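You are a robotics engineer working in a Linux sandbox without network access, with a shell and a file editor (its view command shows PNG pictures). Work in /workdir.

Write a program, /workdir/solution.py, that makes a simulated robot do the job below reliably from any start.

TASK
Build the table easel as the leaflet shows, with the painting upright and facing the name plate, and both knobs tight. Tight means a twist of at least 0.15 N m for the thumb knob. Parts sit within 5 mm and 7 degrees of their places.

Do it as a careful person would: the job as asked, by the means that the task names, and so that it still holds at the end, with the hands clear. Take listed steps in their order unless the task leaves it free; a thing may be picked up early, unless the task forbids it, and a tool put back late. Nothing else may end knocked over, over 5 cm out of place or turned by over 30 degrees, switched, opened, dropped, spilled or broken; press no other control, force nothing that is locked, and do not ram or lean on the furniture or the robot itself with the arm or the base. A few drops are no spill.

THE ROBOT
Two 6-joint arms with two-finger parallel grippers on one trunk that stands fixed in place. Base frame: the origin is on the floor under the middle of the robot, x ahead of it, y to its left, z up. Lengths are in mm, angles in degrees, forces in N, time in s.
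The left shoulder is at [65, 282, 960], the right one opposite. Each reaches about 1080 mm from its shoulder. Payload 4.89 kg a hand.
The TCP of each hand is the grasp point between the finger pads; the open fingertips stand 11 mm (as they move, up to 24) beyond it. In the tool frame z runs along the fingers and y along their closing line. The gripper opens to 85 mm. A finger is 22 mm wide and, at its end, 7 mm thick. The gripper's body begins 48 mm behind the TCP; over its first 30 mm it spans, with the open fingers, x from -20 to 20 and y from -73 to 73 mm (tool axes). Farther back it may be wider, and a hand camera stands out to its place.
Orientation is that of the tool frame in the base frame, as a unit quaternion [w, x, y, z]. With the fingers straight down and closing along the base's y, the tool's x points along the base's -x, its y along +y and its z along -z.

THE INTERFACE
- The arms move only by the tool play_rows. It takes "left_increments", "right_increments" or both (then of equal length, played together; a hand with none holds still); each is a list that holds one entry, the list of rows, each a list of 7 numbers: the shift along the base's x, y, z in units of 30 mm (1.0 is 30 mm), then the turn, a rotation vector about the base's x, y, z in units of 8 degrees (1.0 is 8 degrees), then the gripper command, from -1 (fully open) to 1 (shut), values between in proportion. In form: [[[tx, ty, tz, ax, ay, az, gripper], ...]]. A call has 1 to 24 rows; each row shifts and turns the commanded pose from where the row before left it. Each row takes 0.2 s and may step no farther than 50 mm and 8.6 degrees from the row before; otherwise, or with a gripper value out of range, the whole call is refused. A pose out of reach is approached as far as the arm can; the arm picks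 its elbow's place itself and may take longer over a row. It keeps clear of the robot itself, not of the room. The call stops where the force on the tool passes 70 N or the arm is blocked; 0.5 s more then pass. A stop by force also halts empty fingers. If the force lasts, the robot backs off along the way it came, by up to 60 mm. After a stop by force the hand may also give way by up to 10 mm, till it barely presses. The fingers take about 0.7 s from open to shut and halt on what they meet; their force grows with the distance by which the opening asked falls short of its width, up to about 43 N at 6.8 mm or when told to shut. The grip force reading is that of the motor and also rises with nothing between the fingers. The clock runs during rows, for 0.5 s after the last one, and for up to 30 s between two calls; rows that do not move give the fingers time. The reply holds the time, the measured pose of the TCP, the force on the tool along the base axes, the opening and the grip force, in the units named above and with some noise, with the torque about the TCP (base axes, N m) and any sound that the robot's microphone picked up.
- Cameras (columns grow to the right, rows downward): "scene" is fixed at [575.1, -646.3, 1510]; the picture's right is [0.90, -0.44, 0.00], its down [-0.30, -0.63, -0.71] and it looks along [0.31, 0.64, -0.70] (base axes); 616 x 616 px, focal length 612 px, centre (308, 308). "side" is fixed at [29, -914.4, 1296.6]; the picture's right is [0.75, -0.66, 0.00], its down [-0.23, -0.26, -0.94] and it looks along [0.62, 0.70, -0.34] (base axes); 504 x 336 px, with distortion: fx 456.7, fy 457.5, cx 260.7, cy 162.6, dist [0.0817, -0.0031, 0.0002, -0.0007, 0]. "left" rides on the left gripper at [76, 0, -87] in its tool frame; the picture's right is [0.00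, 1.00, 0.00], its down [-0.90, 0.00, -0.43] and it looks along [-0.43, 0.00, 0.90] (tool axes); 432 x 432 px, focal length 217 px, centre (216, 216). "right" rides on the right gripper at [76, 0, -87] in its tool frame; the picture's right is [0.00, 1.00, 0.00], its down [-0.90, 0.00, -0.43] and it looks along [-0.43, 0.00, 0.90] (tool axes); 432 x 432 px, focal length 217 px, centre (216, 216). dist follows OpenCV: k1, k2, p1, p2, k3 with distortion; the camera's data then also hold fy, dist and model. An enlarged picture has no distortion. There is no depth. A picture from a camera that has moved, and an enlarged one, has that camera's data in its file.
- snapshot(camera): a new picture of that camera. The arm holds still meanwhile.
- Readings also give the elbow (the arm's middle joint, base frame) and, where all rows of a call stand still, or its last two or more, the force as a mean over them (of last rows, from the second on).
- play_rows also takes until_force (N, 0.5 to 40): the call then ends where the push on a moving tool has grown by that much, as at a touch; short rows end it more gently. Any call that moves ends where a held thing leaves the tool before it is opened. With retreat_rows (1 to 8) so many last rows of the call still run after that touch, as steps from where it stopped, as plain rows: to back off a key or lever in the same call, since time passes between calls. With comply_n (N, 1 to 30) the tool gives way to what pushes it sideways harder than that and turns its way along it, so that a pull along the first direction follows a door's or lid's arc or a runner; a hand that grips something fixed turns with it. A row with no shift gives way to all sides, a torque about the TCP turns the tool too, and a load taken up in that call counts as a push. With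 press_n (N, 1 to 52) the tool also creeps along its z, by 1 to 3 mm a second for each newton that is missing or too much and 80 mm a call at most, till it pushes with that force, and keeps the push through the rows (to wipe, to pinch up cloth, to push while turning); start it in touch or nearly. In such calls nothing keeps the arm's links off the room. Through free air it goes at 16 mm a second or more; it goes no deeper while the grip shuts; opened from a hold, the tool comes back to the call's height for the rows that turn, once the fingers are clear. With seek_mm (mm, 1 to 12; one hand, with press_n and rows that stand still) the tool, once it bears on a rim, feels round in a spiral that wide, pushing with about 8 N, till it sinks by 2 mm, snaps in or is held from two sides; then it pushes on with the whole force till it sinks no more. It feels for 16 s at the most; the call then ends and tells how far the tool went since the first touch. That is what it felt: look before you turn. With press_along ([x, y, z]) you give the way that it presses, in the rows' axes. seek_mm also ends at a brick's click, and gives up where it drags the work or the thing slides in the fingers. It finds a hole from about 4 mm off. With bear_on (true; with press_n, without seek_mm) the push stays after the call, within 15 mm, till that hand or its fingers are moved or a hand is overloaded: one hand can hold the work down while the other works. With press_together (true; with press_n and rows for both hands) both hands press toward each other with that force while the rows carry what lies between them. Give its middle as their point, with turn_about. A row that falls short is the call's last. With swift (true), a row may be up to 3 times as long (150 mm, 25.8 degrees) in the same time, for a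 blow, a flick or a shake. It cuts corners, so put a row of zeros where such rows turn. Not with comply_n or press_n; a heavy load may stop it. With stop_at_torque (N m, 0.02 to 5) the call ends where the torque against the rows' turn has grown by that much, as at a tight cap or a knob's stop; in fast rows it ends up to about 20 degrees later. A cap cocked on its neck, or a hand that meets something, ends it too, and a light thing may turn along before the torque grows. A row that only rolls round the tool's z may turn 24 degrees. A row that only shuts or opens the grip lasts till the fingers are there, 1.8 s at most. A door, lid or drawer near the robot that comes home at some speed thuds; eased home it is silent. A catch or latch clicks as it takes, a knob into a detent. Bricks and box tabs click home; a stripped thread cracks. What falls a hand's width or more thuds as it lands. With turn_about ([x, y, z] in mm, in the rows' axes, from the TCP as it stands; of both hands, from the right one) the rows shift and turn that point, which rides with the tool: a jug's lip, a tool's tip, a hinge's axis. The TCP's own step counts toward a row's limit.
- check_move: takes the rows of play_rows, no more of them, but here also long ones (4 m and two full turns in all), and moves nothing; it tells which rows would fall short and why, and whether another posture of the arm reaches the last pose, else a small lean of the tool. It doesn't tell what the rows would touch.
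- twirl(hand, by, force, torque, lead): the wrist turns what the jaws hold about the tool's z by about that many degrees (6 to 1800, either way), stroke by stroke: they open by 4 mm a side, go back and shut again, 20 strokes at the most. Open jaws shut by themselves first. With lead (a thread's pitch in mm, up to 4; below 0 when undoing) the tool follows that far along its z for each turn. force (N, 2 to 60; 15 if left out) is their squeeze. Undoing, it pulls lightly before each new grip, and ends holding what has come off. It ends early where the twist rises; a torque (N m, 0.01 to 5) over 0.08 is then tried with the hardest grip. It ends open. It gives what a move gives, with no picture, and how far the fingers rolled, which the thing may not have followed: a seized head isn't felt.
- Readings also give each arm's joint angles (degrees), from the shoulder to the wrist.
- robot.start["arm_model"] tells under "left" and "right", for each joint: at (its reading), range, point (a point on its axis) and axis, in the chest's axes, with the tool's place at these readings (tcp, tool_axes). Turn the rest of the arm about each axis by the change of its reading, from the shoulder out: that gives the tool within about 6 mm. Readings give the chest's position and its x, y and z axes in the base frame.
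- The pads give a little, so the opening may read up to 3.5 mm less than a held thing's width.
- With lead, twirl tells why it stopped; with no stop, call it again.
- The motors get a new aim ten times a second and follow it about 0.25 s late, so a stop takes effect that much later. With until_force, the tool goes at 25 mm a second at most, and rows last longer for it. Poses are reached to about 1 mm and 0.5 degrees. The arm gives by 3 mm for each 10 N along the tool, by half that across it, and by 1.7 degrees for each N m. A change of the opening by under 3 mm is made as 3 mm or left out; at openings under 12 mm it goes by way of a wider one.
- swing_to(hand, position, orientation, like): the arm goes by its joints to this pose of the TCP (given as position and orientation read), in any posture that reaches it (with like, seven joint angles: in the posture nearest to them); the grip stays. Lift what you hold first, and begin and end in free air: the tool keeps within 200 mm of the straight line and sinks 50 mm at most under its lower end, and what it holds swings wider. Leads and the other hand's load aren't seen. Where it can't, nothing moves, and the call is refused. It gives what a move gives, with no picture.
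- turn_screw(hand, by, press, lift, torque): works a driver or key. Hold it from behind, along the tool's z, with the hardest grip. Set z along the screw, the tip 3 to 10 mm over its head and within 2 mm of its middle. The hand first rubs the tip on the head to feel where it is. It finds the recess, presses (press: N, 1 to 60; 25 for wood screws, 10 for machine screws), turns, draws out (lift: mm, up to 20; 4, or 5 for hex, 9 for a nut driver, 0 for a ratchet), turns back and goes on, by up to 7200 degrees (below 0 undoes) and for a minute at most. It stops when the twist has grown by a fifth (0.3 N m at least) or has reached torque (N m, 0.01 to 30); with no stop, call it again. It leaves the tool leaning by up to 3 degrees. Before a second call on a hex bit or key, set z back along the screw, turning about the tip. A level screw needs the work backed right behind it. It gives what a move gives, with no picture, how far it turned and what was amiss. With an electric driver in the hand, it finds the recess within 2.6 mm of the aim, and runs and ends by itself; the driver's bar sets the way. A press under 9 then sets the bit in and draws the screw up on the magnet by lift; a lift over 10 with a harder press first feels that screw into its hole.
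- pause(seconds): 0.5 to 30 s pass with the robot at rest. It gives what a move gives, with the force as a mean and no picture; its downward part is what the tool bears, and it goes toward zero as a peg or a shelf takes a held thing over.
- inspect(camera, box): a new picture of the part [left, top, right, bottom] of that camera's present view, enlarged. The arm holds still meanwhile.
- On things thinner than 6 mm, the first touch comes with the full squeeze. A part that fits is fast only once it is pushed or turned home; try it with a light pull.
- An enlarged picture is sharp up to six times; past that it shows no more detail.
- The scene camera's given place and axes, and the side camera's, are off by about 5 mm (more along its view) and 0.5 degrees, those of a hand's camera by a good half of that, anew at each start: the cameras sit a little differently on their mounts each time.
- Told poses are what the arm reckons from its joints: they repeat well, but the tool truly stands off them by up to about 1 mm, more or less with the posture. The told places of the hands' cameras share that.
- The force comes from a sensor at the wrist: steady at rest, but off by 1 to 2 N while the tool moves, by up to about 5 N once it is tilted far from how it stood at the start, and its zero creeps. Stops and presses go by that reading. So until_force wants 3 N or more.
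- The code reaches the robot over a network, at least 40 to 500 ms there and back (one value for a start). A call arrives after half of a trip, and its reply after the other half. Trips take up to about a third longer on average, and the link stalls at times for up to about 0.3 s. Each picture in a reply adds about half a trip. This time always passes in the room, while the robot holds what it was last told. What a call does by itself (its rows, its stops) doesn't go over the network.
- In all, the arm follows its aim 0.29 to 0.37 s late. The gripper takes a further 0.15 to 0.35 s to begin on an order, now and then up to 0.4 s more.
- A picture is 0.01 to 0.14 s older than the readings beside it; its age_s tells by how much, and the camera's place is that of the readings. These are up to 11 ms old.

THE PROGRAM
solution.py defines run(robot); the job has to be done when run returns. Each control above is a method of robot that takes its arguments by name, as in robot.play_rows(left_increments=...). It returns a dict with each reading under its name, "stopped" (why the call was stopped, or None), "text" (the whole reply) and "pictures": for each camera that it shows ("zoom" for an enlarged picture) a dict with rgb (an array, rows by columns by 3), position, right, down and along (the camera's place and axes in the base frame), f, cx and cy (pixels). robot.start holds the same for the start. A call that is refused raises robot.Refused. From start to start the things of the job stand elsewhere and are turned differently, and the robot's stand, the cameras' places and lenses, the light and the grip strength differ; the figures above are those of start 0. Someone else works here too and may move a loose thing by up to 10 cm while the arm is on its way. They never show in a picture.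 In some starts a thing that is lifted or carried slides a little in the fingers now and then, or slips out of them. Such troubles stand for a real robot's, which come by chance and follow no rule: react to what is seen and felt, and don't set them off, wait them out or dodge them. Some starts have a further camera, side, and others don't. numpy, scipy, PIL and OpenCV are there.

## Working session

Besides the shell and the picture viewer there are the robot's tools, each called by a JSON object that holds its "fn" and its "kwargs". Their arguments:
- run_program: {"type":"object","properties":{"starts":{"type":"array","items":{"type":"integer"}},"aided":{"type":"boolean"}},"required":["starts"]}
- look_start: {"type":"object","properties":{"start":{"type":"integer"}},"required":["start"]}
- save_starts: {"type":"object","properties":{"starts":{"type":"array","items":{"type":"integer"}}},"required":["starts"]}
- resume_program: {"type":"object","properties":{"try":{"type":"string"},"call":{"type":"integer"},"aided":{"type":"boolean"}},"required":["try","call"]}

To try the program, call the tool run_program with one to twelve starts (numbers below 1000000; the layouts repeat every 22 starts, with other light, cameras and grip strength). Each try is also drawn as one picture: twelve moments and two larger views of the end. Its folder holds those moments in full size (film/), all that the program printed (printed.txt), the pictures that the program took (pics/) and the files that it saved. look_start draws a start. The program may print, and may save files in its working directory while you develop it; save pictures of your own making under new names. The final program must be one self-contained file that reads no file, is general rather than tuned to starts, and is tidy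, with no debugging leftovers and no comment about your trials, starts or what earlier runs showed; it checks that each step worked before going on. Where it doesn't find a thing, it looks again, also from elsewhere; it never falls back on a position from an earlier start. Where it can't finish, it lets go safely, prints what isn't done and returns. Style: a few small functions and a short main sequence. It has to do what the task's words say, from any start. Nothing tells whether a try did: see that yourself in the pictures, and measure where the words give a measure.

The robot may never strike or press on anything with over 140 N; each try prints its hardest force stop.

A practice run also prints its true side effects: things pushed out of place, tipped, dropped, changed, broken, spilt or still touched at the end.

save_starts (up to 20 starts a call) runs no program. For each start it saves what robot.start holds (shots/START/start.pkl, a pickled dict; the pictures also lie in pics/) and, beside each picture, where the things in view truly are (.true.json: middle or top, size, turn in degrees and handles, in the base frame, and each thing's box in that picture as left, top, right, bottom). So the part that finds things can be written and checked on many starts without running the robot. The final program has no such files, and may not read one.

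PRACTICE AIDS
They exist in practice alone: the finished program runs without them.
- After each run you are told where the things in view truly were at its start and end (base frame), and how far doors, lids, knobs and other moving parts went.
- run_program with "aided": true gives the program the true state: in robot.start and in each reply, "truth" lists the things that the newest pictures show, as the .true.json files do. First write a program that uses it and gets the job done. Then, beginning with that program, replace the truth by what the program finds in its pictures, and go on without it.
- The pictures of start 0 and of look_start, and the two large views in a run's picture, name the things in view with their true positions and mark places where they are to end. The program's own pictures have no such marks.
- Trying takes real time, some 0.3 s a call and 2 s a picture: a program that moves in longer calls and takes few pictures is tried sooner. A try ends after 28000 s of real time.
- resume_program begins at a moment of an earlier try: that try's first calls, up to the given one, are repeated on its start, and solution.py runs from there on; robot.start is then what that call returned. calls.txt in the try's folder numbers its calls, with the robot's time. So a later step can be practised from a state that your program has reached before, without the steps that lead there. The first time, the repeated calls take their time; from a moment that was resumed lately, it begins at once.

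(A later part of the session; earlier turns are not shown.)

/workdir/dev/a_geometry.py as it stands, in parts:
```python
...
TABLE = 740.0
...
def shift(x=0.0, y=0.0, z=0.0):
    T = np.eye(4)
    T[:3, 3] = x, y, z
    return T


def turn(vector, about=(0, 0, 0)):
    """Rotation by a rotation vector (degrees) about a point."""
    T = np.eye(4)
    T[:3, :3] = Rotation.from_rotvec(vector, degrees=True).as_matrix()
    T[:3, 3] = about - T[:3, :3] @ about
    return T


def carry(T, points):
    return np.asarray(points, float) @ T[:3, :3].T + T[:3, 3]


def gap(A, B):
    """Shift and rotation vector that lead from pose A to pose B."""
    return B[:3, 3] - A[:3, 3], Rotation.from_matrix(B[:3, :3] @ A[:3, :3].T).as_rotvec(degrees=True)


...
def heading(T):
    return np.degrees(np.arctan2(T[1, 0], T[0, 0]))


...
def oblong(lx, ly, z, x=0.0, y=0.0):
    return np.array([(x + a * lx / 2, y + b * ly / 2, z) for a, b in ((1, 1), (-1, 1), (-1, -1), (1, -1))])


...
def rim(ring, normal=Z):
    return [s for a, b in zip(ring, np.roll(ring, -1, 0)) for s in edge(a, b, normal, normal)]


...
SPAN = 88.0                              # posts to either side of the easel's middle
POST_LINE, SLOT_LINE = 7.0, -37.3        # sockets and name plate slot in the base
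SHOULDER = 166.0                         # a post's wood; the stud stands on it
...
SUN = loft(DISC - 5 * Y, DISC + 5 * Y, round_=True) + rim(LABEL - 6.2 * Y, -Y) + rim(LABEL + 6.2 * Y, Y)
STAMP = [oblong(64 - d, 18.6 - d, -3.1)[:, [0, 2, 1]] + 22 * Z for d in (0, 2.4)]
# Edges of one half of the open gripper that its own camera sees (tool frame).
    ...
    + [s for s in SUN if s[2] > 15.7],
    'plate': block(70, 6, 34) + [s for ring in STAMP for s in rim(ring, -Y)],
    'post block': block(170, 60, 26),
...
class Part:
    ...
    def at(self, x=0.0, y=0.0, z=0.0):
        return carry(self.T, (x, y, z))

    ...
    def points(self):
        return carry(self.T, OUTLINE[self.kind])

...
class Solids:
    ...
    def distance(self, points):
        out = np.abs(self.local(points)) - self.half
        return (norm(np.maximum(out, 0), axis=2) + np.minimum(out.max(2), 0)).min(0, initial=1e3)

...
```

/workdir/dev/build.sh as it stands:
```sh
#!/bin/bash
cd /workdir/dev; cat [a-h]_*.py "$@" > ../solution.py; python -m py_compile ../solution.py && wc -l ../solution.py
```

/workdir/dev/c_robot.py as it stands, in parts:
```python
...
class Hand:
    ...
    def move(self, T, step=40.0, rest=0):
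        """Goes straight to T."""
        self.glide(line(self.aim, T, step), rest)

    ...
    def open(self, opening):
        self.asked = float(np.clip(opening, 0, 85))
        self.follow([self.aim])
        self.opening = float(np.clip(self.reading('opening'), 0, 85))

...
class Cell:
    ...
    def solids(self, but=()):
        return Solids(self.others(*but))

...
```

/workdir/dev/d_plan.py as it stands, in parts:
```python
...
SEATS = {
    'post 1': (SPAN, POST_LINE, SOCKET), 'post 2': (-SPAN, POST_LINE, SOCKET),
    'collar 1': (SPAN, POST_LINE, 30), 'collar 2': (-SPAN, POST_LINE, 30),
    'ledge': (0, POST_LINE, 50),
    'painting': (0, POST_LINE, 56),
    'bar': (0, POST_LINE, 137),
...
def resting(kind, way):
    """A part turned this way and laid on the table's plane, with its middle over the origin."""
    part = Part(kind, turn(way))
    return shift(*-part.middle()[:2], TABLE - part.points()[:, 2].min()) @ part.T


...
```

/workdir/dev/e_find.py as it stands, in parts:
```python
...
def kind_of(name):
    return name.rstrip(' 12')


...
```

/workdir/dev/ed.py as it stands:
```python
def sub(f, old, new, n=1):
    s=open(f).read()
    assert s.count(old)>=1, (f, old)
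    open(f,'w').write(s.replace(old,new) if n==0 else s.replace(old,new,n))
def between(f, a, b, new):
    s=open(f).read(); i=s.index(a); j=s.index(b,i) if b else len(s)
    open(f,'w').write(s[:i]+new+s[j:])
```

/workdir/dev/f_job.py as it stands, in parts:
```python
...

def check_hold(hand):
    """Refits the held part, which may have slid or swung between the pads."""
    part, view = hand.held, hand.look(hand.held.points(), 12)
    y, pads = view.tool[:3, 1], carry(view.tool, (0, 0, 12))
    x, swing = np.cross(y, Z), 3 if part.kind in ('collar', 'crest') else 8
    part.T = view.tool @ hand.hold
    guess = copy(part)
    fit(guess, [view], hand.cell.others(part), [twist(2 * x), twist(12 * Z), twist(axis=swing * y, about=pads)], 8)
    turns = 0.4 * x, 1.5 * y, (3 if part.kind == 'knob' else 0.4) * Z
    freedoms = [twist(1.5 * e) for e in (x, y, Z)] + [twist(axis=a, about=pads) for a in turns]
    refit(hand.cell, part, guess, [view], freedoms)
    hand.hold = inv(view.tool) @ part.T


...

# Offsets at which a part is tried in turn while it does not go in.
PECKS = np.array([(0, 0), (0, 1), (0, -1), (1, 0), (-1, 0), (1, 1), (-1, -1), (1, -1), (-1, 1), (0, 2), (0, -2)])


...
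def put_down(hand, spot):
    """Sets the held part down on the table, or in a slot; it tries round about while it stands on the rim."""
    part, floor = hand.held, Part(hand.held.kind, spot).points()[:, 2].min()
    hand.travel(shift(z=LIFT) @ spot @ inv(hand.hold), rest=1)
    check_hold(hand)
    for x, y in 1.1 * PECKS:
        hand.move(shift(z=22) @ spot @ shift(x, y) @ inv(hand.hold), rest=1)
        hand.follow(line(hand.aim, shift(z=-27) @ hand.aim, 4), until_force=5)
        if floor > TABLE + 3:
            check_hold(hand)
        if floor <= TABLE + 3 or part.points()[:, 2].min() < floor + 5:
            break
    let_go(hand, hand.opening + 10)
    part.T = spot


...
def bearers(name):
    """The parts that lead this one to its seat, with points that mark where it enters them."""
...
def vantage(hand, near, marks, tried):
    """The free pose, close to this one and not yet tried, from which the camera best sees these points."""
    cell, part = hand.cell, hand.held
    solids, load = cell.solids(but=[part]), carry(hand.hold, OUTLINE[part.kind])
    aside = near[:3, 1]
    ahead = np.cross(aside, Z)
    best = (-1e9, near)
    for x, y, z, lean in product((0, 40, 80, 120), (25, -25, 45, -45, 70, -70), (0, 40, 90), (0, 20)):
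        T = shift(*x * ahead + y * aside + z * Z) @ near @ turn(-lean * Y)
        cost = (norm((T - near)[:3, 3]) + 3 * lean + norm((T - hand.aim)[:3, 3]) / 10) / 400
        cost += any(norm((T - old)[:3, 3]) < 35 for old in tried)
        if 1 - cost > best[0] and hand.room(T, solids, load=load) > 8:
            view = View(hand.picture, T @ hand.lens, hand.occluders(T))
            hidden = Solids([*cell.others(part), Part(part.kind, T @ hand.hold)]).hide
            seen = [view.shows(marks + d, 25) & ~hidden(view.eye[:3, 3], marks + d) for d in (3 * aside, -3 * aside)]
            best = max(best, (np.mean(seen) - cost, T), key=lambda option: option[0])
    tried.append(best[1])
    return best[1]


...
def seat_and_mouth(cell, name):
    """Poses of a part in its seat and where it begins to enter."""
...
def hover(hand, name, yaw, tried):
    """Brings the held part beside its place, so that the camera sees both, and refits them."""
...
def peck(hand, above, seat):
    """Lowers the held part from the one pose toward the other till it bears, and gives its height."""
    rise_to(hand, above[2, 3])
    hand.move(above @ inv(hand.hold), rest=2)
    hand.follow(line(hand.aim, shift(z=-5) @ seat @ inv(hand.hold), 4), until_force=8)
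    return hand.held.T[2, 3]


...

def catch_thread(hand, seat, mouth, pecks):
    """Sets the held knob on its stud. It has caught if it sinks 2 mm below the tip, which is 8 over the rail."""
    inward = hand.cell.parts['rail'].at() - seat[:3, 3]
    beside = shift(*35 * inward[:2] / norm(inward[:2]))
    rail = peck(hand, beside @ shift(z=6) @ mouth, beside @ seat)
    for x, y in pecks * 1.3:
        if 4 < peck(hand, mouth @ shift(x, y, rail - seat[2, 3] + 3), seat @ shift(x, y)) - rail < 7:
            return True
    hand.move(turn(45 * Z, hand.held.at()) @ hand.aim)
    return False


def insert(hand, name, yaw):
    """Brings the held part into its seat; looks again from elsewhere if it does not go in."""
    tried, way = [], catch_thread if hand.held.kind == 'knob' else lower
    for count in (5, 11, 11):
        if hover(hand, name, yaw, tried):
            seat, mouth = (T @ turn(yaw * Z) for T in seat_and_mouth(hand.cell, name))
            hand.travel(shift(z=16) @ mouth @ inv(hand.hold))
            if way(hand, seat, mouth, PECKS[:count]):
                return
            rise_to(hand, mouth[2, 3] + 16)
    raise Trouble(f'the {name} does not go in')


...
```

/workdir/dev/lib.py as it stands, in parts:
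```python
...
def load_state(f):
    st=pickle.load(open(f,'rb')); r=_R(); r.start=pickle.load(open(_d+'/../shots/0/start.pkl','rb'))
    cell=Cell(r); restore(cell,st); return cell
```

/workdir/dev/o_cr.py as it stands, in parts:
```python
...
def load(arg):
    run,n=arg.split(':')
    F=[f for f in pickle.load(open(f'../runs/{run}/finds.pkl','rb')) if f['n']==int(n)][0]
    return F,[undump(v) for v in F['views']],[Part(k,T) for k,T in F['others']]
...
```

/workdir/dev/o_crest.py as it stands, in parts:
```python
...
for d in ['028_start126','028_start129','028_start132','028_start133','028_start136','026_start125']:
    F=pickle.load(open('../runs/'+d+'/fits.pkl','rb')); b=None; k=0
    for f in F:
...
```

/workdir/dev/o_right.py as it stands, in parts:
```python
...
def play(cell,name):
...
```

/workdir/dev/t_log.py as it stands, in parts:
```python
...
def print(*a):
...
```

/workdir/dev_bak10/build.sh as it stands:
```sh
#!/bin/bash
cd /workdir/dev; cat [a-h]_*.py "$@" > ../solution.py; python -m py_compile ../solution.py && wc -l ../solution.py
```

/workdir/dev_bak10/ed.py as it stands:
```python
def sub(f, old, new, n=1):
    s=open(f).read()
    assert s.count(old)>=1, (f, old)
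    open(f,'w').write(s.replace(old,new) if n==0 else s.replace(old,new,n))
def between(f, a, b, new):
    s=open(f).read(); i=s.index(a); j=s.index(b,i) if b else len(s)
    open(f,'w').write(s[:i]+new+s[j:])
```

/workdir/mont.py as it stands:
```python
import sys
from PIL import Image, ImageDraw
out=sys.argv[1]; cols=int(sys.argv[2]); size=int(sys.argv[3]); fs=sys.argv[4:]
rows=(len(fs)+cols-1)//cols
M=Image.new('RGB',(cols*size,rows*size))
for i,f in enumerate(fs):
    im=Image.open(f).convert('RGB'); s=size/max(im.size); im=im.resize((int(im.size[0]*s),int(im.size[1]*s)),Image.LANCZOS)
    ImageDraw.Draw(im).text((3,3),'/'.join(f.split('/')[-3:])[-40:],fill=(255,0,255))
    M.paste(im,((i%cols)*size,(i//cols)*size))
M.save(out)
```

```bash
cd /workdir/dev && python - <<'E'
from ed import *
sub('a_geometry.py', "POST_LINE, SLOT_LINE = 7.0, -37.3 ", "POST_LINE, SLOT_LINE = 7.0, -37.0 ")
sub('a_geometry.py', "STAMP = [oblong(64 - d, 18.6 - d, -3.1)[:, [0, 2, 1]] + 22 * Z for d in (0, 2.4)]",
    "STAMP = [oblong(64 - d, 18.6 - d, 0)[:, [0, 2, 1]] + 22 * Z for d in (0, 2.4)]")
sub('a_geometry.py', "[s for ring in STAMP for s in rim(ring, -Y)]", "[s for ring, face in product(STAMP, (Y, -Y)) for s in rim(ring + 3.1 * face, face)]")
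sub('f_job.py', """# Offsets at which a part is tried in turn while it does not go in.
PECKS = np.array([(0, 0), (0, 1), (0, -1), (1, 0), (-1, 0), (1, 1), (-1, -1), (1, -1), (-1, 1), (0, 2), (0, -2)])
""", """# Offsets at which a part is tried in turn while it does not go in; the name plate's narrow slot needs finer ones.
PECKS = np.array([(0, 0), (0, 1), (0, -1), (1, 0), (-1, 0), (1, 1), (-1, -1), (1, -1), (-1, 1), (0, 2), (0, -2),
                  (2, 0), (-2, 0), (2, 1), (-2, -1), (2, -1), (-2, 1)])
FINE_PECKS = np.array([(0, y) for y in (0.9, 0.35, 1.45, -0.2, -0.75, 2, -1.3)]
                      + [(x, y) for y in (0.9, 0.35, 1.45, -0.2, -0.75) for x in (-1, 1)])
""")
sub('f_job.py', "    for x, y in 1.1 * PECKS:\n", "    for x, y in 1.1 * PECKS[:11]:\n")
sub('f_job.py', """    for count in (5, 11, 11):
        if hover(hand, name, yaw, tried):""", """    pecks = FINE_PECKS if name == 'plate' else PECKS
    for count in (5, 11, 17):
        if hover(hand, name, yaw, tried):""")
sub('f_job.py', "PECKS[:count]", "pecks[:count]")
between('f_job.py', 'def catch_thread', 'def insert', '''def catch_thread(hand, seat, mouth, pecks):
    """Sets the held knob on its stud, whose tip is 8 mm over the rail.

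    It has caught if it sinks 2 mm below the tip, or if it stays well below the tip wherever it is tried.
    """
    inward = hand.cell.parts['rail'].at() - seat[:3, 3]
    beside = shift(*35 * inward[:2] / norm(inward[:2]))
    rail, sunk = peck(hand, beside @ shift(z=6) @ mouth, beside @ seat), 0
    for x, y in pecks * 1.3:
        height = peck(hand, mouth @ shift(x, y, rail - seat[2, 3] + 3), seat @ shift(x, y)) - rail
        sunk = sunk + 1 if 4 < height < 7 else 0
        if sunk > 2 or (sunk and height < 6.3):
            return True
    hand.move(turn(45 * Z, hand.held.at()) @ hand.aim)
    return False


''')
sub('f_job.py', """    for x, y, z, lean in product((0, 40, 80, 120), (25, -25, 45, -45, 70, -70), (0, 40, 90), (0, 20)):""",
"""    for x, y, z, lean in product((0, 40, 80, 120), (25, -25, 45, -45, 70, -70), (0, 40, 90), (0, 20, 40)):""")
sub('f_job.py', """            best = max(best, (np.mean(seen) - cost, T), key=lambda option: option[0])
""", """            sight = view.eye[:3, 3] - marks.mean(0)
            grazing = 2 * max(0, 0.6 - sight[2] / norm(sight))
            best = max(best, (np.mean(seen) - grazing - cost, T), key=lambda option: option[0])
""")
E
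./build.sh; cat lib.py; ls ../runs/028_start132 | grep state; ls ../runs/028_start126 | grep state
```

```text
1943 ../solution.py
import glob, os
_d=os.path.dirname(os.path.abspath(__file__))
for _f in sorted(glob.glob(_d+'/[a-h]_*.py'))+[_d+'/t_truth.py']:
    exec(compile(open(_f).read(),_f,'exec'))
import pickle, time
from PIL import Image
np.set_printoptions(precision=2,suppress=True,linewidth=160)
def sheet(ims,cols,f='/tmp/m.png'):
    h=max(i.shape[0] for i in ims); w=max(i.shape[1] for i in ims)
    M=np.zeros((-(-len(ims)//cols)*h,cols*w,3),'u1')
    for k,i in enumerate(ims): M[k//cols*h:k//cols*h+i.shape[0],k%cols*w:k%cols*w+i.shape[1]]=i
    Image.fromarray(M).save(f)
class _R: pass
def load_state(f):
    st=pickle.load(open(f,'rb')); r=_R(); r.start=pickle.load(open(_d+'/../shots/0/start.pkl','rb'))
    cell=Cell(r); restore(cell,st); return cell
state_bar.pkl
state_collar1.pkl
state_collar2.pkl
state_crest.pkl
state_knob1.pkl
state_knob2.pkl
state_ledge.pkl
state_lost105.pkl
state_lost110.pkl
state_lost149.pkl
state_lost34.pkl
state_lost48.pkl
state_lost66.pkl
state_lost91.pkl
state_painting.pkl
state_plate.pkl
state_post1.pkl
state_post2.pkl
state_rail.pkl
state_reloc1.pkl
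state_reloc151.pkl
state_reloc28.pkl
state_reloc36.pkl
state_reloc88.pkl
state_reloc93.pkl
state_site.pkl
state_bar.pkl
state_collar1.pkl
state_collar2.pkl
state_crest.pkl
state_knob1.pkl
state_knob2.pkl
state_ledge.pkl
state_lost18.pkl
state_lost53.pkl
state_lost7.pkl
state_lost85.pkl
state_painting.pkl
state_plate.pkl
state_post1.pkl
state_post2.pkl
state_rail.pkl
state_reloc28.pkl
state_reloc92.pkl
state_site.pkl
```

```bash
cd /workdir/dev && python - <<'E'
from ed import *
sub('f_job.py', "(0, 40, 90), (0, 20, 40)):", "(0, 40, 90), (0, 20, -25)):")
sub('f_job.py', "+ 3 * lean + norm", "+ 3 * abs(lean) + norm")
E
cat > o_van.py <<'E'
from lib import *
import sys
for run in sys.argv[1:]:
    d='../runs/'+run
    F=pickle.load(open(d+'/fits.pkl','rb'))
    order=list(SEATS)
    for name in order:
        kind=kind_of(name); prev=(['site']+order)[order.index(name)].replace(' ','')
        if not os.path.exists(f'{d}/state_{name.replace(" ","")}.pkl'): continue
        calls=pickle.load(open(f'{d}/state_{name.replace(" ","")}.pkl','rb'))
        cell=load_state(f'{d}/state_{prev}.pkl'); final=calls['parts'][name][1]
        fs=[f for f in F if f['kind']==kind and f['caller']=='check_hold' and norm(f['after'][:2,3]-final[:2,3])<5]
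        if not fs: continue
        f=fs[-1]; T=f['views'][0]['tool']
        hand=min(cell.hands,key=lambda h: norm((T@h.lens-f['views'][0]['eye'])))
        hand.held=cell.parts[name]; hand.hold=inv(T)@f['after']; hand.aim=shift(z=100)@T; hand.opening=20
        yaw=round((heading(f['after'])-heading(cell.parts['base'].T))/30)*30
        near=shift(z=22)@seat_and_mouth(cell,name)[1]@turn(yaw*Z)@inv(hand.hold)
        out=[]
        for b,marks in bearers(name).items():
            marks=carry(cell.parts[b].T,marks); tried=[]
            for k in range(3):
                t=time.process_time(); V=vantage(hand,near,marks,tried); s=(V@hand.lens)[:3,3]-marks.mean(0)
                out.append('el %.0f d %.0f turn %.0f'%(np.degrees(np.arcsin(s[2]/norm(s))),norm(s),norm(gap(near,V)[1])))
        print(run,name,'|'.join(out),'%.1fs'%(time.process_time()-t),flush=True)
E
python o_van.py 028_start126 028_start129 028_start132 028_start133 020_start17
```

```text
028_start126 post 1 el 39 d 173 turn 0|el 39 d 173 turn 0|el 36 d 118 turn 0 0.0s
028_start126 post 2 el 50 d 201 turn 0|el 50 d 201 turn 0|el 57 d 233 turn 0 0.0s
028_start126 collar 1 el 37 d 164 turn 0|el 37 d 164 turn 0|el 47 d 135 turn 0 0.0s
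028_start126 collar 2 el 38 d 167 turn 0|el 38 d 167 turn 0|el 48 d 138 turn 0 0.0s
028_start126 ledge el 68 d 196 turn 0|el 71 d 234 turn 0|el 75 d 281 turn 0|el 73 d 189 turn 0|el 73 d 190 turn 0|el 76 d 228 turn 0 0.0s
028_start126 bar el 56 d 236 turn 0|el 58 d 182 turn 0|el 58 d 182 turn 0|el 74 d 161 turn 0|el 73 d 162 turn 0|el 76 d 200 turn 0 0.0s
028_start126 rail el 53 d 240 turn 0|el 58 d 180 turn 0|el 58 d 180 turn 0|el 73 d 158 turn 0|el 73 d 159 turn 0|el 76 d 197 turn 0 0.0s
028_start126 crest el 37 d 173 turn 0|el 37 d 173 turn 0|el 47 d 144 turn 0 0.0s
028_start126 plate el 53 d 183 turn 0|el 53 d 184 turn 0|el 48 d 194 turn 0 0.0s
028_start129 post 1 el 67 d 266 turn 0|el 67 d 266 turn 0|el 70 d 303 turn 0 0.0s
028_start129 post 2 el 73 d 281 turn 0|el 73 d 281 turn 0|el 75 d 320 turn 0 0.0s
028_start129 collar 1 el 37 d 163 turn 0|el 37 d 163 turn 0|el 47 d 134 turn 0 0.0s
028_start129 collar 2 el 37 d 163 turn 0|el 37 d 163 turn 0|el 47 d 134 turn 0 0.0s
028_start129 ledge el 51 d 194 turn 0|el 51 d 194 turn 0|el 72 d 158 turn 0|el 69 d 160 turn 0|el 62 d 169 turn 0|el 72 d 253 turn 0 0.1s
028_start129 painting el 77 d 201 turn 0|el 77 d 201 turn 0|el 79 d 240 turn 0 0.0s
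028_start129 bar el 56 d 231 turn 0|el 56 d 231 turn 0|el 58 d 177 turn 0|el 73 d 157 turn 0|el 73 d 158 turn 0|el 76 d 196 turn 0 0.0s
028_start129 rail el 55 d 230 turn 0|el 53 d 237 turn 0|el 58 d 177 turn 0|el 73 d 156 turn 0|el 72 d 156 turn 0|el 76 d 194 turn 0 0.0s
028_start129 crest el 41 d 184 turn 25|el 42 d 184 turn 25|el 39 d 128 turn 25 0.0s
028_start129 plate el 68 d 178 turn 0|el 68 d 178 turn 0|el 76 d 211 turn 0 0.0s
028_start132 post 1 el 73 d 283 turn 0|el 73 d 282 turn 0|el 75 d 321 turn 0 0.0s
028_start132 post 2 el 72 d 283 turn 0|el 72 d 282 turn 0|el 74 d 321 turn 0 0.0s
028_start132 collar 1 el 37 d 162 turn 0|el 37 d 163 turn 0|el 47 d 134 turn 0 0.0s
028_start132 collar 2 el 37 d 162 turn 0|el 37 d 163 turn 0|el 47 d 133 turn 0 0.0s
028_start132 ledge el 71 d 161 turn 0|el 70 d 162 turn 0|el 73 d 254 turn 0|el 50 d 199 turn 0|el 50 d 198 turn 0|el 50 d 251 turn 0 0.1s
028_start132 painting el 77 d 202 turn 0|el 77 d 201 turn 0|el 69 d 253 turn 0 0.0s
028_start132 bar el 73 d 160 turn 0|el 74 d 159 turn 0|el 76 d 199 turn 0|el 55 d 236 turn 0|el 55 d 235 turn 0|el 57 d 183 turn 0 0.2s
028_start132 rail el 72 d 159 turn 0|el 73 d 158 turn 0|el 77 d 197 turn 0|el 56 d 233 turn 0|el 58 d 180 turn 0|el 58 d 179 turn 0 0.1s
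028_start132 crest el 41 d 131 turn 0|el 42 d 132 turn 0|el 38 d 77 turn 0 0.0s
028_start132 plate el 78 d 178 turn 0|el 77 d 178 turn 0|el 80 d 217 turn 0 0.1s
028_start133 post 1 el 73 d 278 turn 0|el 73 d 278 turn 0|el 75 d 317 turn 0 0.0s
028_start133 post 2 el 73 d 278 turn 0|el 73 d 278 turn 0|el 75 d 316 turn 0 0.0s
028_start133 collar 1 el 38 d 158 turn 0|el 38 d 158 turn 0|el 48 d 129 turn 0 0.0s
028_start133 collar 2 el 38 d 157 turn 0|el 38 d 157 turn 0|el 49 d 129 turn 0 0.0s
028_start133 ledge el 69 d 159 turn 0|el 70 d 159 turn 0|el 72 d 251 turn 0|el 53 d 186 turn 0|el 50 d 194 turn 0|el 50 d 246 turn 0 0.1s
028_start133 painting el 71 d 251 turn 0|el 71 d 251 turn 0|el 65 d 217 turn 0 0.0s
028_start133 bar el 72 d 153 turn 0|el 73 d 153 turn 0|el 76 d 192 turn 0|el 54 d 230 turn 0|el 54 d 230 turn 0|el 56 d 176 turn 0 0.2s
028_start133 rail el 73 d 157 turn 0|el 73 d 157 turn 0|el 76 d 196 turn 0|el 55 d 232 turn 0|el 55 d 232 turn 0|el 58 d 178 turn 0 0.1s
028_start133 crest el 39 d 174 turn 0|el 39 d 174 turn 0|el 48 d 145 turn 0 0.0s
028_start133 plate el 57 d 189 turn 0|el 57 d 189 turn 0|el 53 d 199 turn 0 0.0s
020_start17 post 1 el 73 d 284 turn 0|el 73 d 283 turn 0|el 75 d 322 turn 0 0.0s
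020_start17 post 2 el 73 d 284 turn 0|el 73 d 284 turn 0|el 75 d 322 turn 0 0.0s
020_start17 collar 1 el 36 d 165 turn 0|el 36 d 165 turn 0|el 46 d 135 turn 0 0.0s
020_start17 collar 2 el 40 d 126 turn 0|el 40 d 126 turn 0|el 41 d 182 turn 0 0.0s
020_start17 ledge el 69 d 156 turn 0|el 69 d 156 turn 0|el 72 d 248 turn 0|el 52 d 186 turn 0|el 52 d 185 turn 0|el 49 d 246 turn 0 0.1s
020_start17 painting el 70 d 248 turn 0|el 70 d 248 turn 0|el 65 d 214 turn 0 0.0s
020_start17 bar el 74 d 162 turn 0|el 73 d 163 turn 0|el 77 d 201 turn 0|el 55 d 238 turn 0|el 55 d 239 turn 0|el 58 d 185 turn 0 0.2s
020_start17 rail el 73 d 155 turn 0|el 72 d 156 turn 0|el 76 d 194 turn 0|el 55 d 229 turn 0|el 55 d 229 turn 0|el 46 d 204 turn 0 0.1s
020_start17 crest el 64 d 187 turn 0|el 64 d 187 turn 0|el 68 d 223 turn 0 0.0s
020_start17 plate el 56 d 185 turn 0|el 56 d 185 turn 0|el 51 d 196 turn 0 0.0s
```

```bash
cd /workdir/dev && python - <<'E'
from ed import *
sub('f_job.py', "max(0, 0.6 - sight[2]", "max(0, 0.56 - sight[2]")
E
cat > o_shelf.py <<'E'
from o_right import *
rng=np.random.default_rng(0)
for run in ('028_start132','020_start17','020_start40'):
  for kind,name,prev in (('knob','knob 2','knob1'),):
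    for way in (180*X,0*X,90*X):
      for xy in ((-30,-30),(60,-36),(-100,-35),(20,42)):
        cell=load_state(f'../runs/{run}/state_{prev}.pkl'); site=cell.parts['base'].T
        T=site@shift(*xy,30-TABLE)@turn(rng.uniform(0,360)*Z)@resting(kind,way)
        cell.parts[name].T=T
        print(run,way,xy,'clear %.1f'%cell.solids(but=[cell.parts[name],cell.parts['base']]).distance(cell.parts[name].points()).min(),end=' ')
        play(cell,name)
E
timeout 550 python o_shelf.py; cat ../runs/034_start150/printed.txt | tail -12
```

```text
028_start132 [180.   0.   0.] (-30, -30) clear 6.1 knob 2 [762.  94.] [slide l 7 [813. 138.]] [l c18 w26 -60>30 tilt 90 [840. 120.]] [l c18 w26 -60>30 tilt 0 [850. 125.]] SEAT l c0 w26 0>0 2s
028_start132 [180.   0.   0.] (60, -36) clear 10.4 knob 2 [713. 170.] [l c18 w26 60>-30 tilt 90 [790. 250.]] [l c17 w26 45>-45 tilt 0 [750. 250.]] SEAT l c0 w26 0>0 2s
028_start132 [180.   0.   0.] (-100, -35) clear 9.6 knob 2 [807.  40.] [l c18 w26 30>-60 tilt 90 [840. 140.]] [l c18 w26 30>-60 tilt 0 [850. 125.]] SEAT l c0 w26 0>0 2s
028_start132 [180.   0.   0.] (20, 42) clear 5.6 knob 2 [674.  91.] [slide l 7 [622.  76.]] [r c18 w26 60>-30 tilt 90 [670. -50.]] [r c18 w26 60>-30 tilt 0 [650. -50.]] SEAT l c0 w26 0>0 2s
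028_start132 [0. 0. 0.] (-30, -30) clear 4.7 knob 2 [762.  94.] [l c4 w26 -35>-35 tilt 0 [800. 150.]] SEAT l c1 w26 0>0 0s
028_start132 [0. 0. 0.] (60, -36) clear 9.9 knob 2 [713. 170.] [l c4 w26 -35>-35 tilt 0 [750. 225.]] SEAT l c0 w26 0>0 0s
028_start132 [0. 0. 0.] (-100, -35) clear 9.0 knob 2 [807.  40.] [l c2 w26 20>20 tilt 0 [850. 100.]] SEAT l c0 w26 0>0 1s
028_start132 [0. 0. 0.] (20, 42) clear 3.4 knob 2 [674.  91.] [r c2 w26 20>20 tilt 0 [625.  50.]] SEAT l c0 w26 0>0 1s
028_start132 [90.  0.  0.] (-30, -30) clear 5.6 knob 2 [762.  94.] [slide l 8 [828. 113.]] [l c15 w26 0>40 tilt 50 [835. 135.]] SEAT l c0 w26 0>0 1s
028_start132 [90.  0.  0.] (60, -36) clear 10.6 knob 2 [713. 170.] [l c19 w26 -45>45 tilt 0 [775. 200.]] SEAT l c0 w26 0>0 1s
028_start132 [90.  0.  0.] (-100, -35) clear 9.0 knob 2 [807.  40.] [l c16 w20 60>-30 tilt 90 [847. 123.]] [l c17 w26 45>-45 tilt 0 [850. 125.]] SEAT l c0 w26 0>0 53s
028_start132 [90.  0.  0.] (20, 42) clear 4.0 knob 2 [674.  91.] [r c15 w26 30>30 tilt 90 [650. -50.]] [r c18 w26 -30>60 tilt 0 [650. -50.]] SEAT l c0 w26 0>0 2s
020_start17 [180.   0.   0.] (-30, -30) clear 6.0 knob 2 [669.  39.] [slide l 7 [610.  73.]] [l c17 w26 -45>45 tilt 90 [650. 190.]] [l c17 w26 -45>45 tilt 0 [650. 200.]] SEAT r c0 w26 0>0 2s
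020_start17 [180.   0.   0.] (60, -36) clear 9.2 knob 2 [627. -41.] [r c17 w26 45>-45 tilt 90 [ 670. -230.]] [r c17 w26 45>-45 tilt 0 [ 650. -225.]] SEAT r c0 w26 0>0 2s
020_start17 [180.   0.   0.] (-100, -35) clear 9.1 knob 2 [693. 105.] [l c17 w26 45>-45 tilt 90 [713. 197.]] [l c30 w20 -45>57 tilt 50 [725. 195.]] SEAT l c0 w26 0>0 21s
020_start17 [180.   0.   0.] (20, 42) clear 6.4 knob 2 [714. -36.] [slide r 6 [764. -47.]] [r c17 w26 45>-45 tilt 90 [840.   0.]] [l c17 w26 45>-45 tilt 0 [825.   0.]] SEAT r c0 w26 0>0 17s
020_start17 [0. 0. 0.] (-30, -30) clear 4.1 knob 2 [669.  39.] [l c2 w26 20>20 tilt 0 [625. 100.]] SEAT r c0 w26 0>0 1s
020_start17 [0. 0. 0.] (60, -36) clear 8.9 knob 2 [627. -41.] [l c2 w26 20>20 tilt 0 [ 625. -175.]] SEAT r c0 w26 0>0 1s
020_start17 [0. 0. 0.] (-100, -35) clear 8.3 knob 2 [693. 105.] [l c2 w26 20>20 tilt 0 [725. 150.]] SEAT r c1 w26 0>0 0s
020_start17 [0. 0. 0.] (20, 42) clear 4.7 knob 2 [714. -36.] [r c2 w26 20>20 tilt 0 [775. -25.]] SEAT r c1 w26 0>0 0s
020_start17 [90.  0.  0.] (-30, -30) clear 4.8 knob 2 [669.  39.] [slide l 8 [624.  91.]] [l c18 w26 60>-30 tilt 0 [625. 100.]] SEAT r c0 w26 0>0 1s
020_start17 [90.  0.  0.] (60, -36) clear 8.8 knob 2 [627. -41.] [slide l 12 [603.  44.]] [l c18 w26 60>-30 tilt 0 [625. 100.]] SEAT r c0 w26 0>0 1s
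020_start17 [90.  0.  0.] (-100, -35) clear 7.2 knob 2 [693. 105.] [r c15 w20 -45>45 tilt 90 [660. 200.]] [l c18 w26 30>-60 tilt 0 [650. 200.]] SEAT r c0 w26 0>0 51s
020_start17 [90.  0.  0.] (20, 42) clear 4.0 knob 2 [714. -36.] [slide r 6 [761. -56.]] [r c23 w20 -15>-42 tilt 50 [835.   5.]] SEAT l c0 w26 0>0 17s
020_start40 [180.   0.   0.] (-30, -30) clear 9.6 knob 2 [739. -18.] [slide l 7 [695. -62.]] [l c17 w26 45>-45 tilt 90 [ 650. -110.]] [r c18 w26 -30>60 tilt 0 [ 650. -100.]] SEAT l c0 w26 0>0 3s
020_start40 [180.   0.   0.] (60, -36) clear 14.1 knob 2 [797. -87.] [slide l 6 [ 758. -128.]] [r c17 w26 45>-45 tilt 90 [ 720. -180.]] [r c18 w26 30>-60 tilt 0 [ 725. -175.]] SEAT r c0 w26 0>0 3s
020_start40 [180.   0.   0.] (-100, -35) clear 14.2 knob 2 [686.  29.] [l c17 w26 45>-45 tilt 90 [667. 137.]] [l c17 w26 45>-45 tilt 0 [650. 125.]] SEAT l c0 w26 0>0 2s
020_start40 [180.   0.   0.] (20, 42) clear 4.0 knob 2 [825.  -4.] STUCK 7 0s
020_start40 [0. 0. 0.] (-30, -30) clear 8.7 knob 2 [739. -18.] [r c2 w26 20>20 tilt 0 [700. -75.]] SEAT l c0 w26 0>0 1s
020_start40 [0. 0. 0.] (60, -36) clear 13.4 knob 2 [797. -87.] [r c2 w26 20>20 tilt 0 [ 750. -125.]] SEAT l c0 w26 0>0 0s
020_start40 [0. 0. 0.] (-100, -35) clear 12.9 knob 2 [686.  29.] [r c2 w26 20>20 tilt 0 [650.  75.]] SEAT l c0 w26 0>0 0s
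020_start40 [0. 0. 0.] (20, 42) clear 3.6 knob 2 [825.  -4.] [slide l 9 [837.  61.]] SEAT l c0 w26 0>0 95s
020_start40 [90.  0.  0.] (-30, -30) clear 8.3 knob 2 [739. -18.] [slide l 7 [692. -60.]] [r c18 w26 -60>30 tilt 0 [700. -75.]] SEAT l c0 w26 0>0 1s
020_start40 [90.  0.  0.] (60, -36) clear 12.6 knob 2 [797. -87.] [r c23 w20 15>42 tilt 50 [ 725. -175.]] SEAT l c0 w26 0>0 1s
020_start40 [90.  0.  0.] (-100, -35) clear 14.1 knob 2 [686.  29.] [r c17 w26 15>55 tilt 50 [655. 125.]] SEAT l c0 w26 0>0 1s
020_start40 [90.  0.  0.] (20, 42) clear 1.1 knob 2 [825.  -4.] [slide l 9 [837.  61.]] [l c19 w20 0>-40 tilt 50 [895.  75.]] SEAT l c3 w26 0>0 1s
Trying again: the knob did not screw on.
Trying again: the knob 2 did not stay where it was put.
Trying again: the knob is not where it was.
Trying again: the knob is not where it was.
Trying again: the knob is not where it was.
Trying again: the knob is not where it was.
Not done: knob 2, crest, plate (the same step went wrong six times).
```

```bash
cd /workdir/runs/034_start150 && ls pics/*.png | wc -l && ls pics/*.png | tail -48 | tr '\n' ' '; tail -75 calls.txt | cut -c1-110
```

```text
275
pics/737_zoom.png pics/740_zoom.png pics/742_zoom.png pics/744_zoom.png pics/747_zoom.png pics/750_zoom.png pics/753_zoom.png pics/756_zoom.png pics/759_zoom.png pics/765_zoom.png pics/768_zoom.png pics/770_zoom.png pics/772_zoom.png pics/776_zoom.png pics/778_zoom.png pics/780_zoom.png pics/783_zoom.png pics/786_zoom.png pics/789_zoom.png pics/792_zoom.png pics/795_zoom.png pics/801_zoom.png pics/804_zoom.png pics/806_zoom.png pics/808_zoom.png pics/811_zoom.png pics/813_zoom.png pics/815_zoom.png pics/818_zoom.png pics/821_zoom.png pics/824_zoom.png pics/827_zoom.png pics/830_zoom.png pics/832_zoom.png pics/838_zoom.png pics/840_zoom.png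 pics/843_zoom.png pics/846_zoom.png pics/848_zoom.png pics/850_zoom.png pics/853_zoom.png pics/855_zoom.png pics/859_zoom.png pics/862_zoom.png pics/864_zoom.png pics/867_zoom.png pics/869_zoom.png pics/871_zoom.png 740 1842.7 s play_rows
741 1842.8 s inspect
742 1844.0 s play_rows
743 1848.9 s play_rows
744 1849.0 s inspect
745 1851.4 s play_rows
746 1851.5 s inspect
747 1853.8 s play_rows
748 1854.0 s inspect
749 1857.2 s play_rows
750 1860.0 s play_rows
751 1860.1 s inspect
752 1862.4 s play_rows
753 1862.5 s inspect
754 1864.9 s play_rows
755 1865.0 s inspect
756 1879.8 s play_rows
757 1884.1 s play_rows
758 1884.2 s inspect
759 1888.2 s play_rows
760 1891.6 s play_rows
761 1891.6 s inspect
762 1894.6 s play_rows
763 1897.8 s play_rows
764 1897.9 s inspect
765 1900.7 s play_rows
766 1903.7 s play_rows
767 1903.7 s inspect
768 1917.1 s play_rows
769 1921.5 s play_rows
770 1921.6 s inspect
771 1923.3 s play_rows
772 1923.3 s inspect
773 1928.2 s play_rows
774 1929.9 s play_rows
775 1930.9 s play_rows
776 1931.8 s play_rows
777 1934.5 s play_rows
778 1934.6 s inspect
779 1937.0 s play_rows
780 1937.0 s inspect
781 1939.4 s play_rows
782 1939.5 s inspect
783 1942.8 s play_rows
784 1945.6 s play_rows
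785 1945.6 s inspect
786 1948.0 s play_rows
787 1948.1 s inspect
788 1950.5 s play_rows
789 1950.5 s inspect
790 1965.1 s play_rows
791 1968.5 s play_rows
792 1968.6 s inspect
793 1971.0 s play_rows
794 1971.0 s inspect
795 1974.6 s play_rows
796 1978.9 s play_rows
797 1980.2 s play_rows
798 1980.3 s inspect
799 1984.1 s play_rows
800 1986.9 s play_rows
801 1987.0 s inspect
802 1999.3 s play_rows
803 1999.4 s inspect
804 2003.3 s play_rows
805 2006.7 s play_rows
806 2006.8 s inspect
807 2009.0 s play_rows
808 2009.1 s inspect
809 2012.3 s play_rows
810 2012.3 s inspect
811 2029.5 s play_rows
812 2030.5 s play_rows
813 2031.4 s play_rows
814 2032.3 s play_rows
```

```bash
cd /workdir/runs/034_start150 && python /workdir/mont.py /tmp/m.png 4 400 pics/{758,761,764,768,770,772,801,804,806,808,811,813}_zoom.png 2>&1 | tail -2; ls pics | grep -E '^(75|76|77|80|81)' | grep png | tr '\n' ' '
```

```text
    fp = builtins.open(filename, "rb")
FileNotFoundError: [Errno 2] No such file or directory: 'pics/758_zoom.png'
750_zoom.png 753_zoom.png 756_zoom.png 759_zoom.png 765_zoom.png 768_zoom.png 770_zoom.png 772_zoom.png 776_zoom.png 778_zoom.png 801_zoom.png 804_zoom.png 806_zoom.png 808_zoom.png 811_zoom.png 813_zoom.png 815_zoom.png 818_zoom.png 
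```

```bash
cd /workdir/runs/034_start150 && python /workdir/mont.py /tmp/m.png 4 400 pics/{843,846,848,850,853,855,859,862,864,867,869,871}_zoom.png 2>&1 | tail -2
```

```text
(no output)
```

View /tmp/m.png

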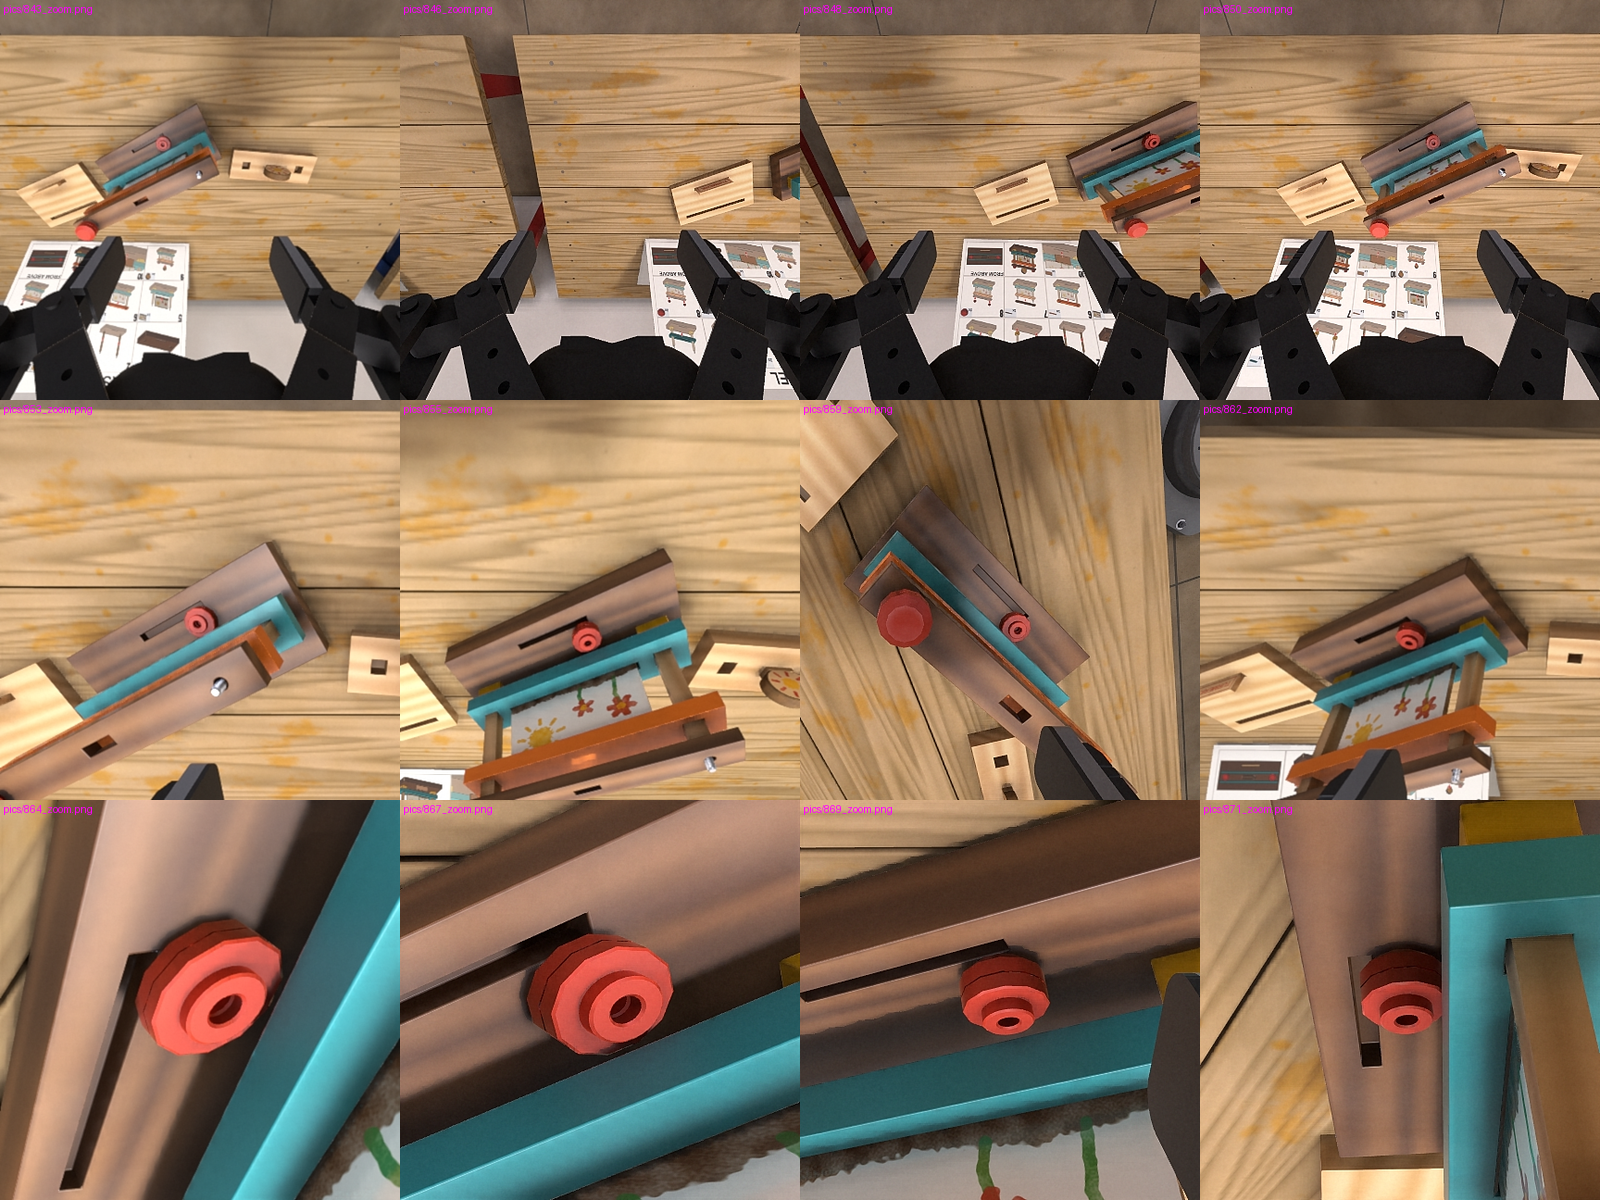

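```bash
cd /workdir/runs/034_start150 && python /workdir/mont.py /tmp/m.png 4 400 pics/{821,824,827,830,832,838,768,770,772,776,804,806}_zoom.png 2>&1 | tail -2
```

```text
(no output)
```

View /tmp/m.png

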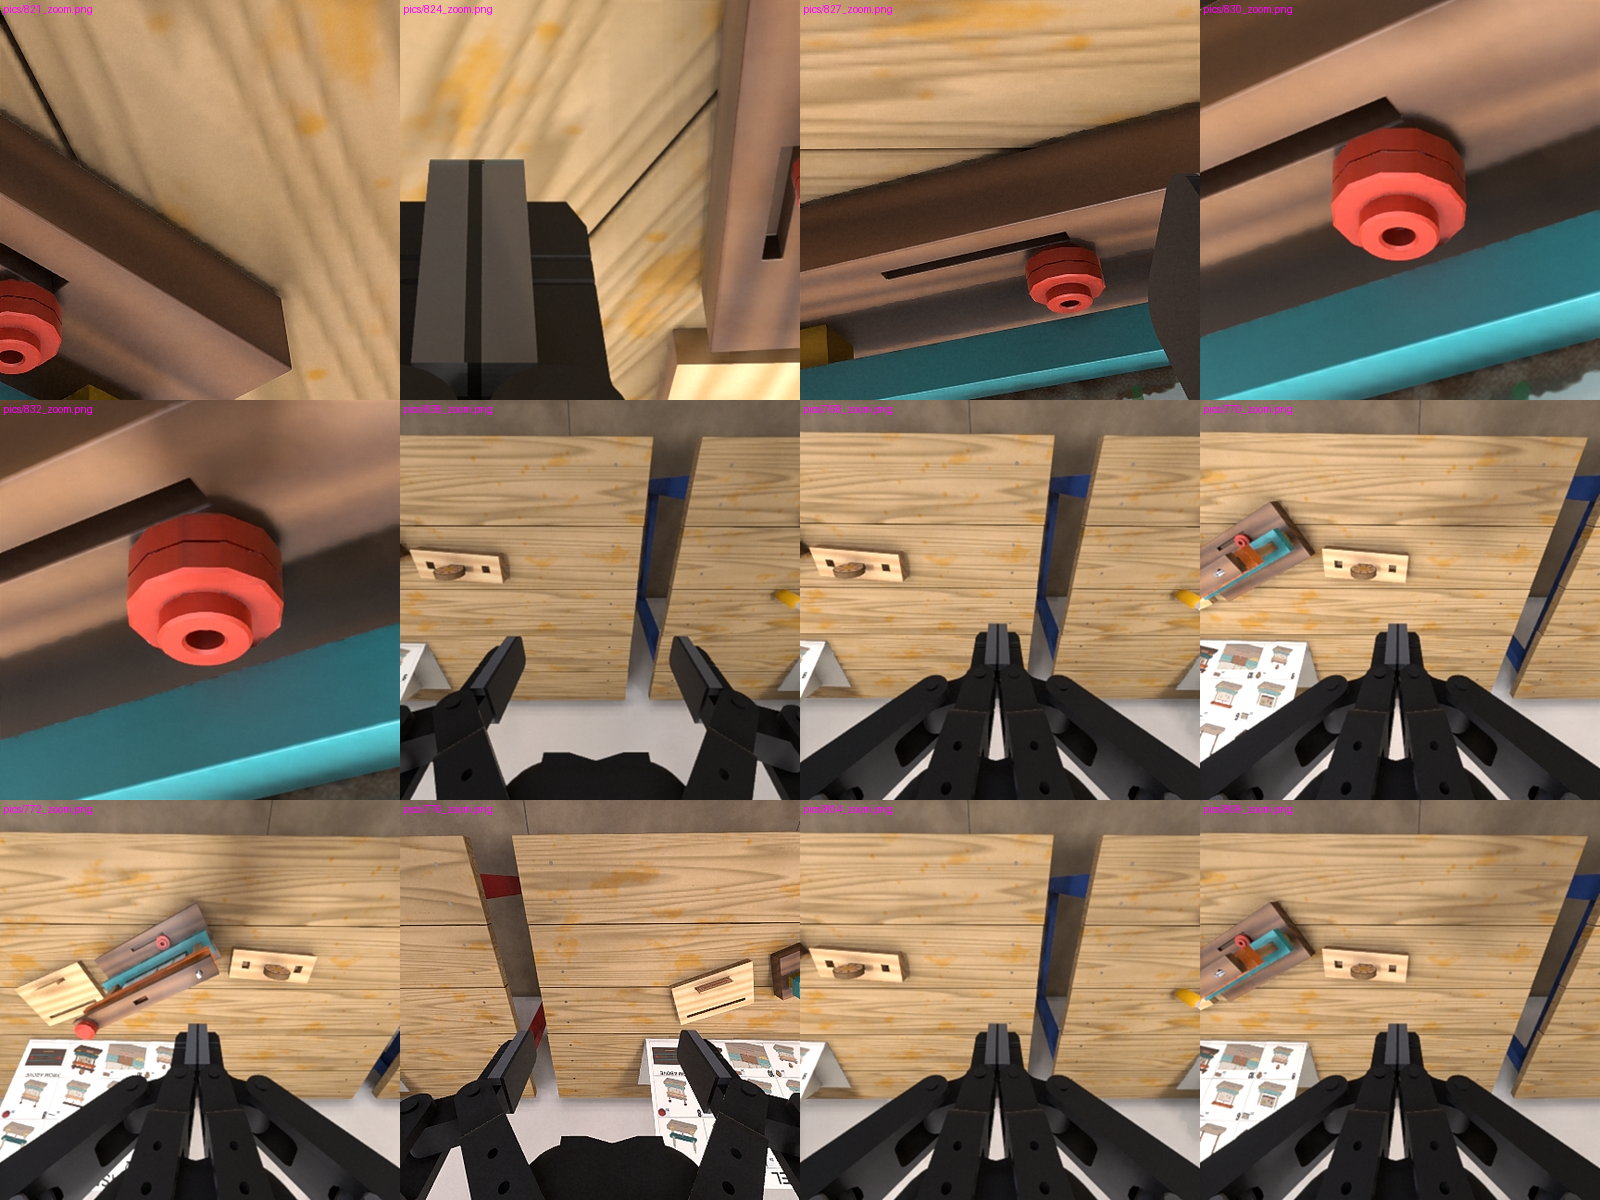

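```bash
cd /workdir/dev && cat ../runs/034_start150/pics/830_zoom.json; echo; cat t_truth.py | head -60; ls ../runs/034_start150 ../runs/034_start150/pics | grep -v zoom | head -30; cat ../runs/034_start150/*.txt | grep -i -E "knob|base" | head -20
```

```text
{"position": [577.6, 2.5, 907.4], "right": [0.0509, 0.9987, 0.0028], "down": [0.414, -0.0237, 0.9099], "along": [0.9089, -0.0452, -0.4147], "f": 1089.1, "cx": 226.0, "cy": 457.1, "age_s": 0.105}


NAMES = {'easel base': 'base', 'easel post': 'post', 'collar': 'collar', 'easel ledge': 'ledge', 'panel painting': 'painting',
         'clamp bar': 'bar', 'top rail': 'rail', 'sun crest': 'crest', 'stamped name plate': 'plate', 'thumb knob': 'knob',
         'post block': 'post block', 'panel block': 'panel block'}


def true_parts(things):
    parts = {}
    for t in things:
        kind = NAMES.get(t['name'])
        if kind:
            name = kind
            if kind in ('post', 'collar', 'knob'):
                name = kind + (' 2' if kind + ' 1' in parts else ' 1')
            parts[name] = Part(kind, shift(*t['centre'][:2], t['foot_top_z'][0]) @ turn((t['yaw'] + 15 * (kind == 'knob')) * Z))
    if 'panel block' not in parts and 'plate' in parts and 'painting' in parts:
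        parts['panel block'] = Part('panel block', shift(*(parts['plate'].at() + parts['painting'].at())[:2] / 2, 740) @ turn(heading(parts['plate'].T) * Z))
    if 'post block' not in parts and 'crest' in parts:
        parts['post block'] = Part('post block', shift(*parts['crest'].at()[:2], 740) @ turn(heading(parts['crest'].T) * Z))
    return parts


def dump(view):
    return dict(rgb=view.rgb, eye=view.eye, balls=view.balls, f=view.f, cx=view.centre[0] + .5, cy=view.centre[1] + .5, tool=getattr(view, 'tool', None))


def undump(d):
    v = View(d, d['eye'], d['balls']); v.tool = d['tool']
    return v


def overlay(view, parts, others=(), scale=1, color=(0, 255, 0)):
    im = cv2.resize(view.rgb, None, fx=scale, fy=scale, interpolation=cv2.INTER_CUBIC)
    for p in parts:
        pts, _ = visible_edges(p, view, [o for o in others if o is not p])
        for u, v in (view.project(pts) + .5) * scale - .5:
            cv2.circle(im, (int(round(u * 16)), int(round(v * 16))), 12, color, -1, cv2.LINE_AA, 4)
    return im


def restore(cell, st):
    cell.parts = {n: Part(k, T) for n, (k, T) in st['parts'].items()}
    cell.table, cell.seated = st['table'], list(st['seated'])
    Solids.front = cell.table[0, 0]
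    for h, d in zip(cell.hands, st['hands']):
        for k, v in d.items():
            setattr(h, k, v)
../runs/034_start150:
calls.txt
film
film.png
pics
printed.txt
solution.py

../runs/034_start150/pics:
000_left.json
000_left.png
000_right.json
000_right.png
000_scene.json
000_scene.png
000_side.json
000_side.png
Trying again: the knob did not screw on.
Trying again: the knob 2 did not stay where it was put.
Trying again: the knob is not where it was.
Trying again: the knob is not where it was.
Trying again: the knob is not where it was.
Trying again: the knob is not where it was.
Not done: knob 2, crest, plate (the same step went wrong six times).
```

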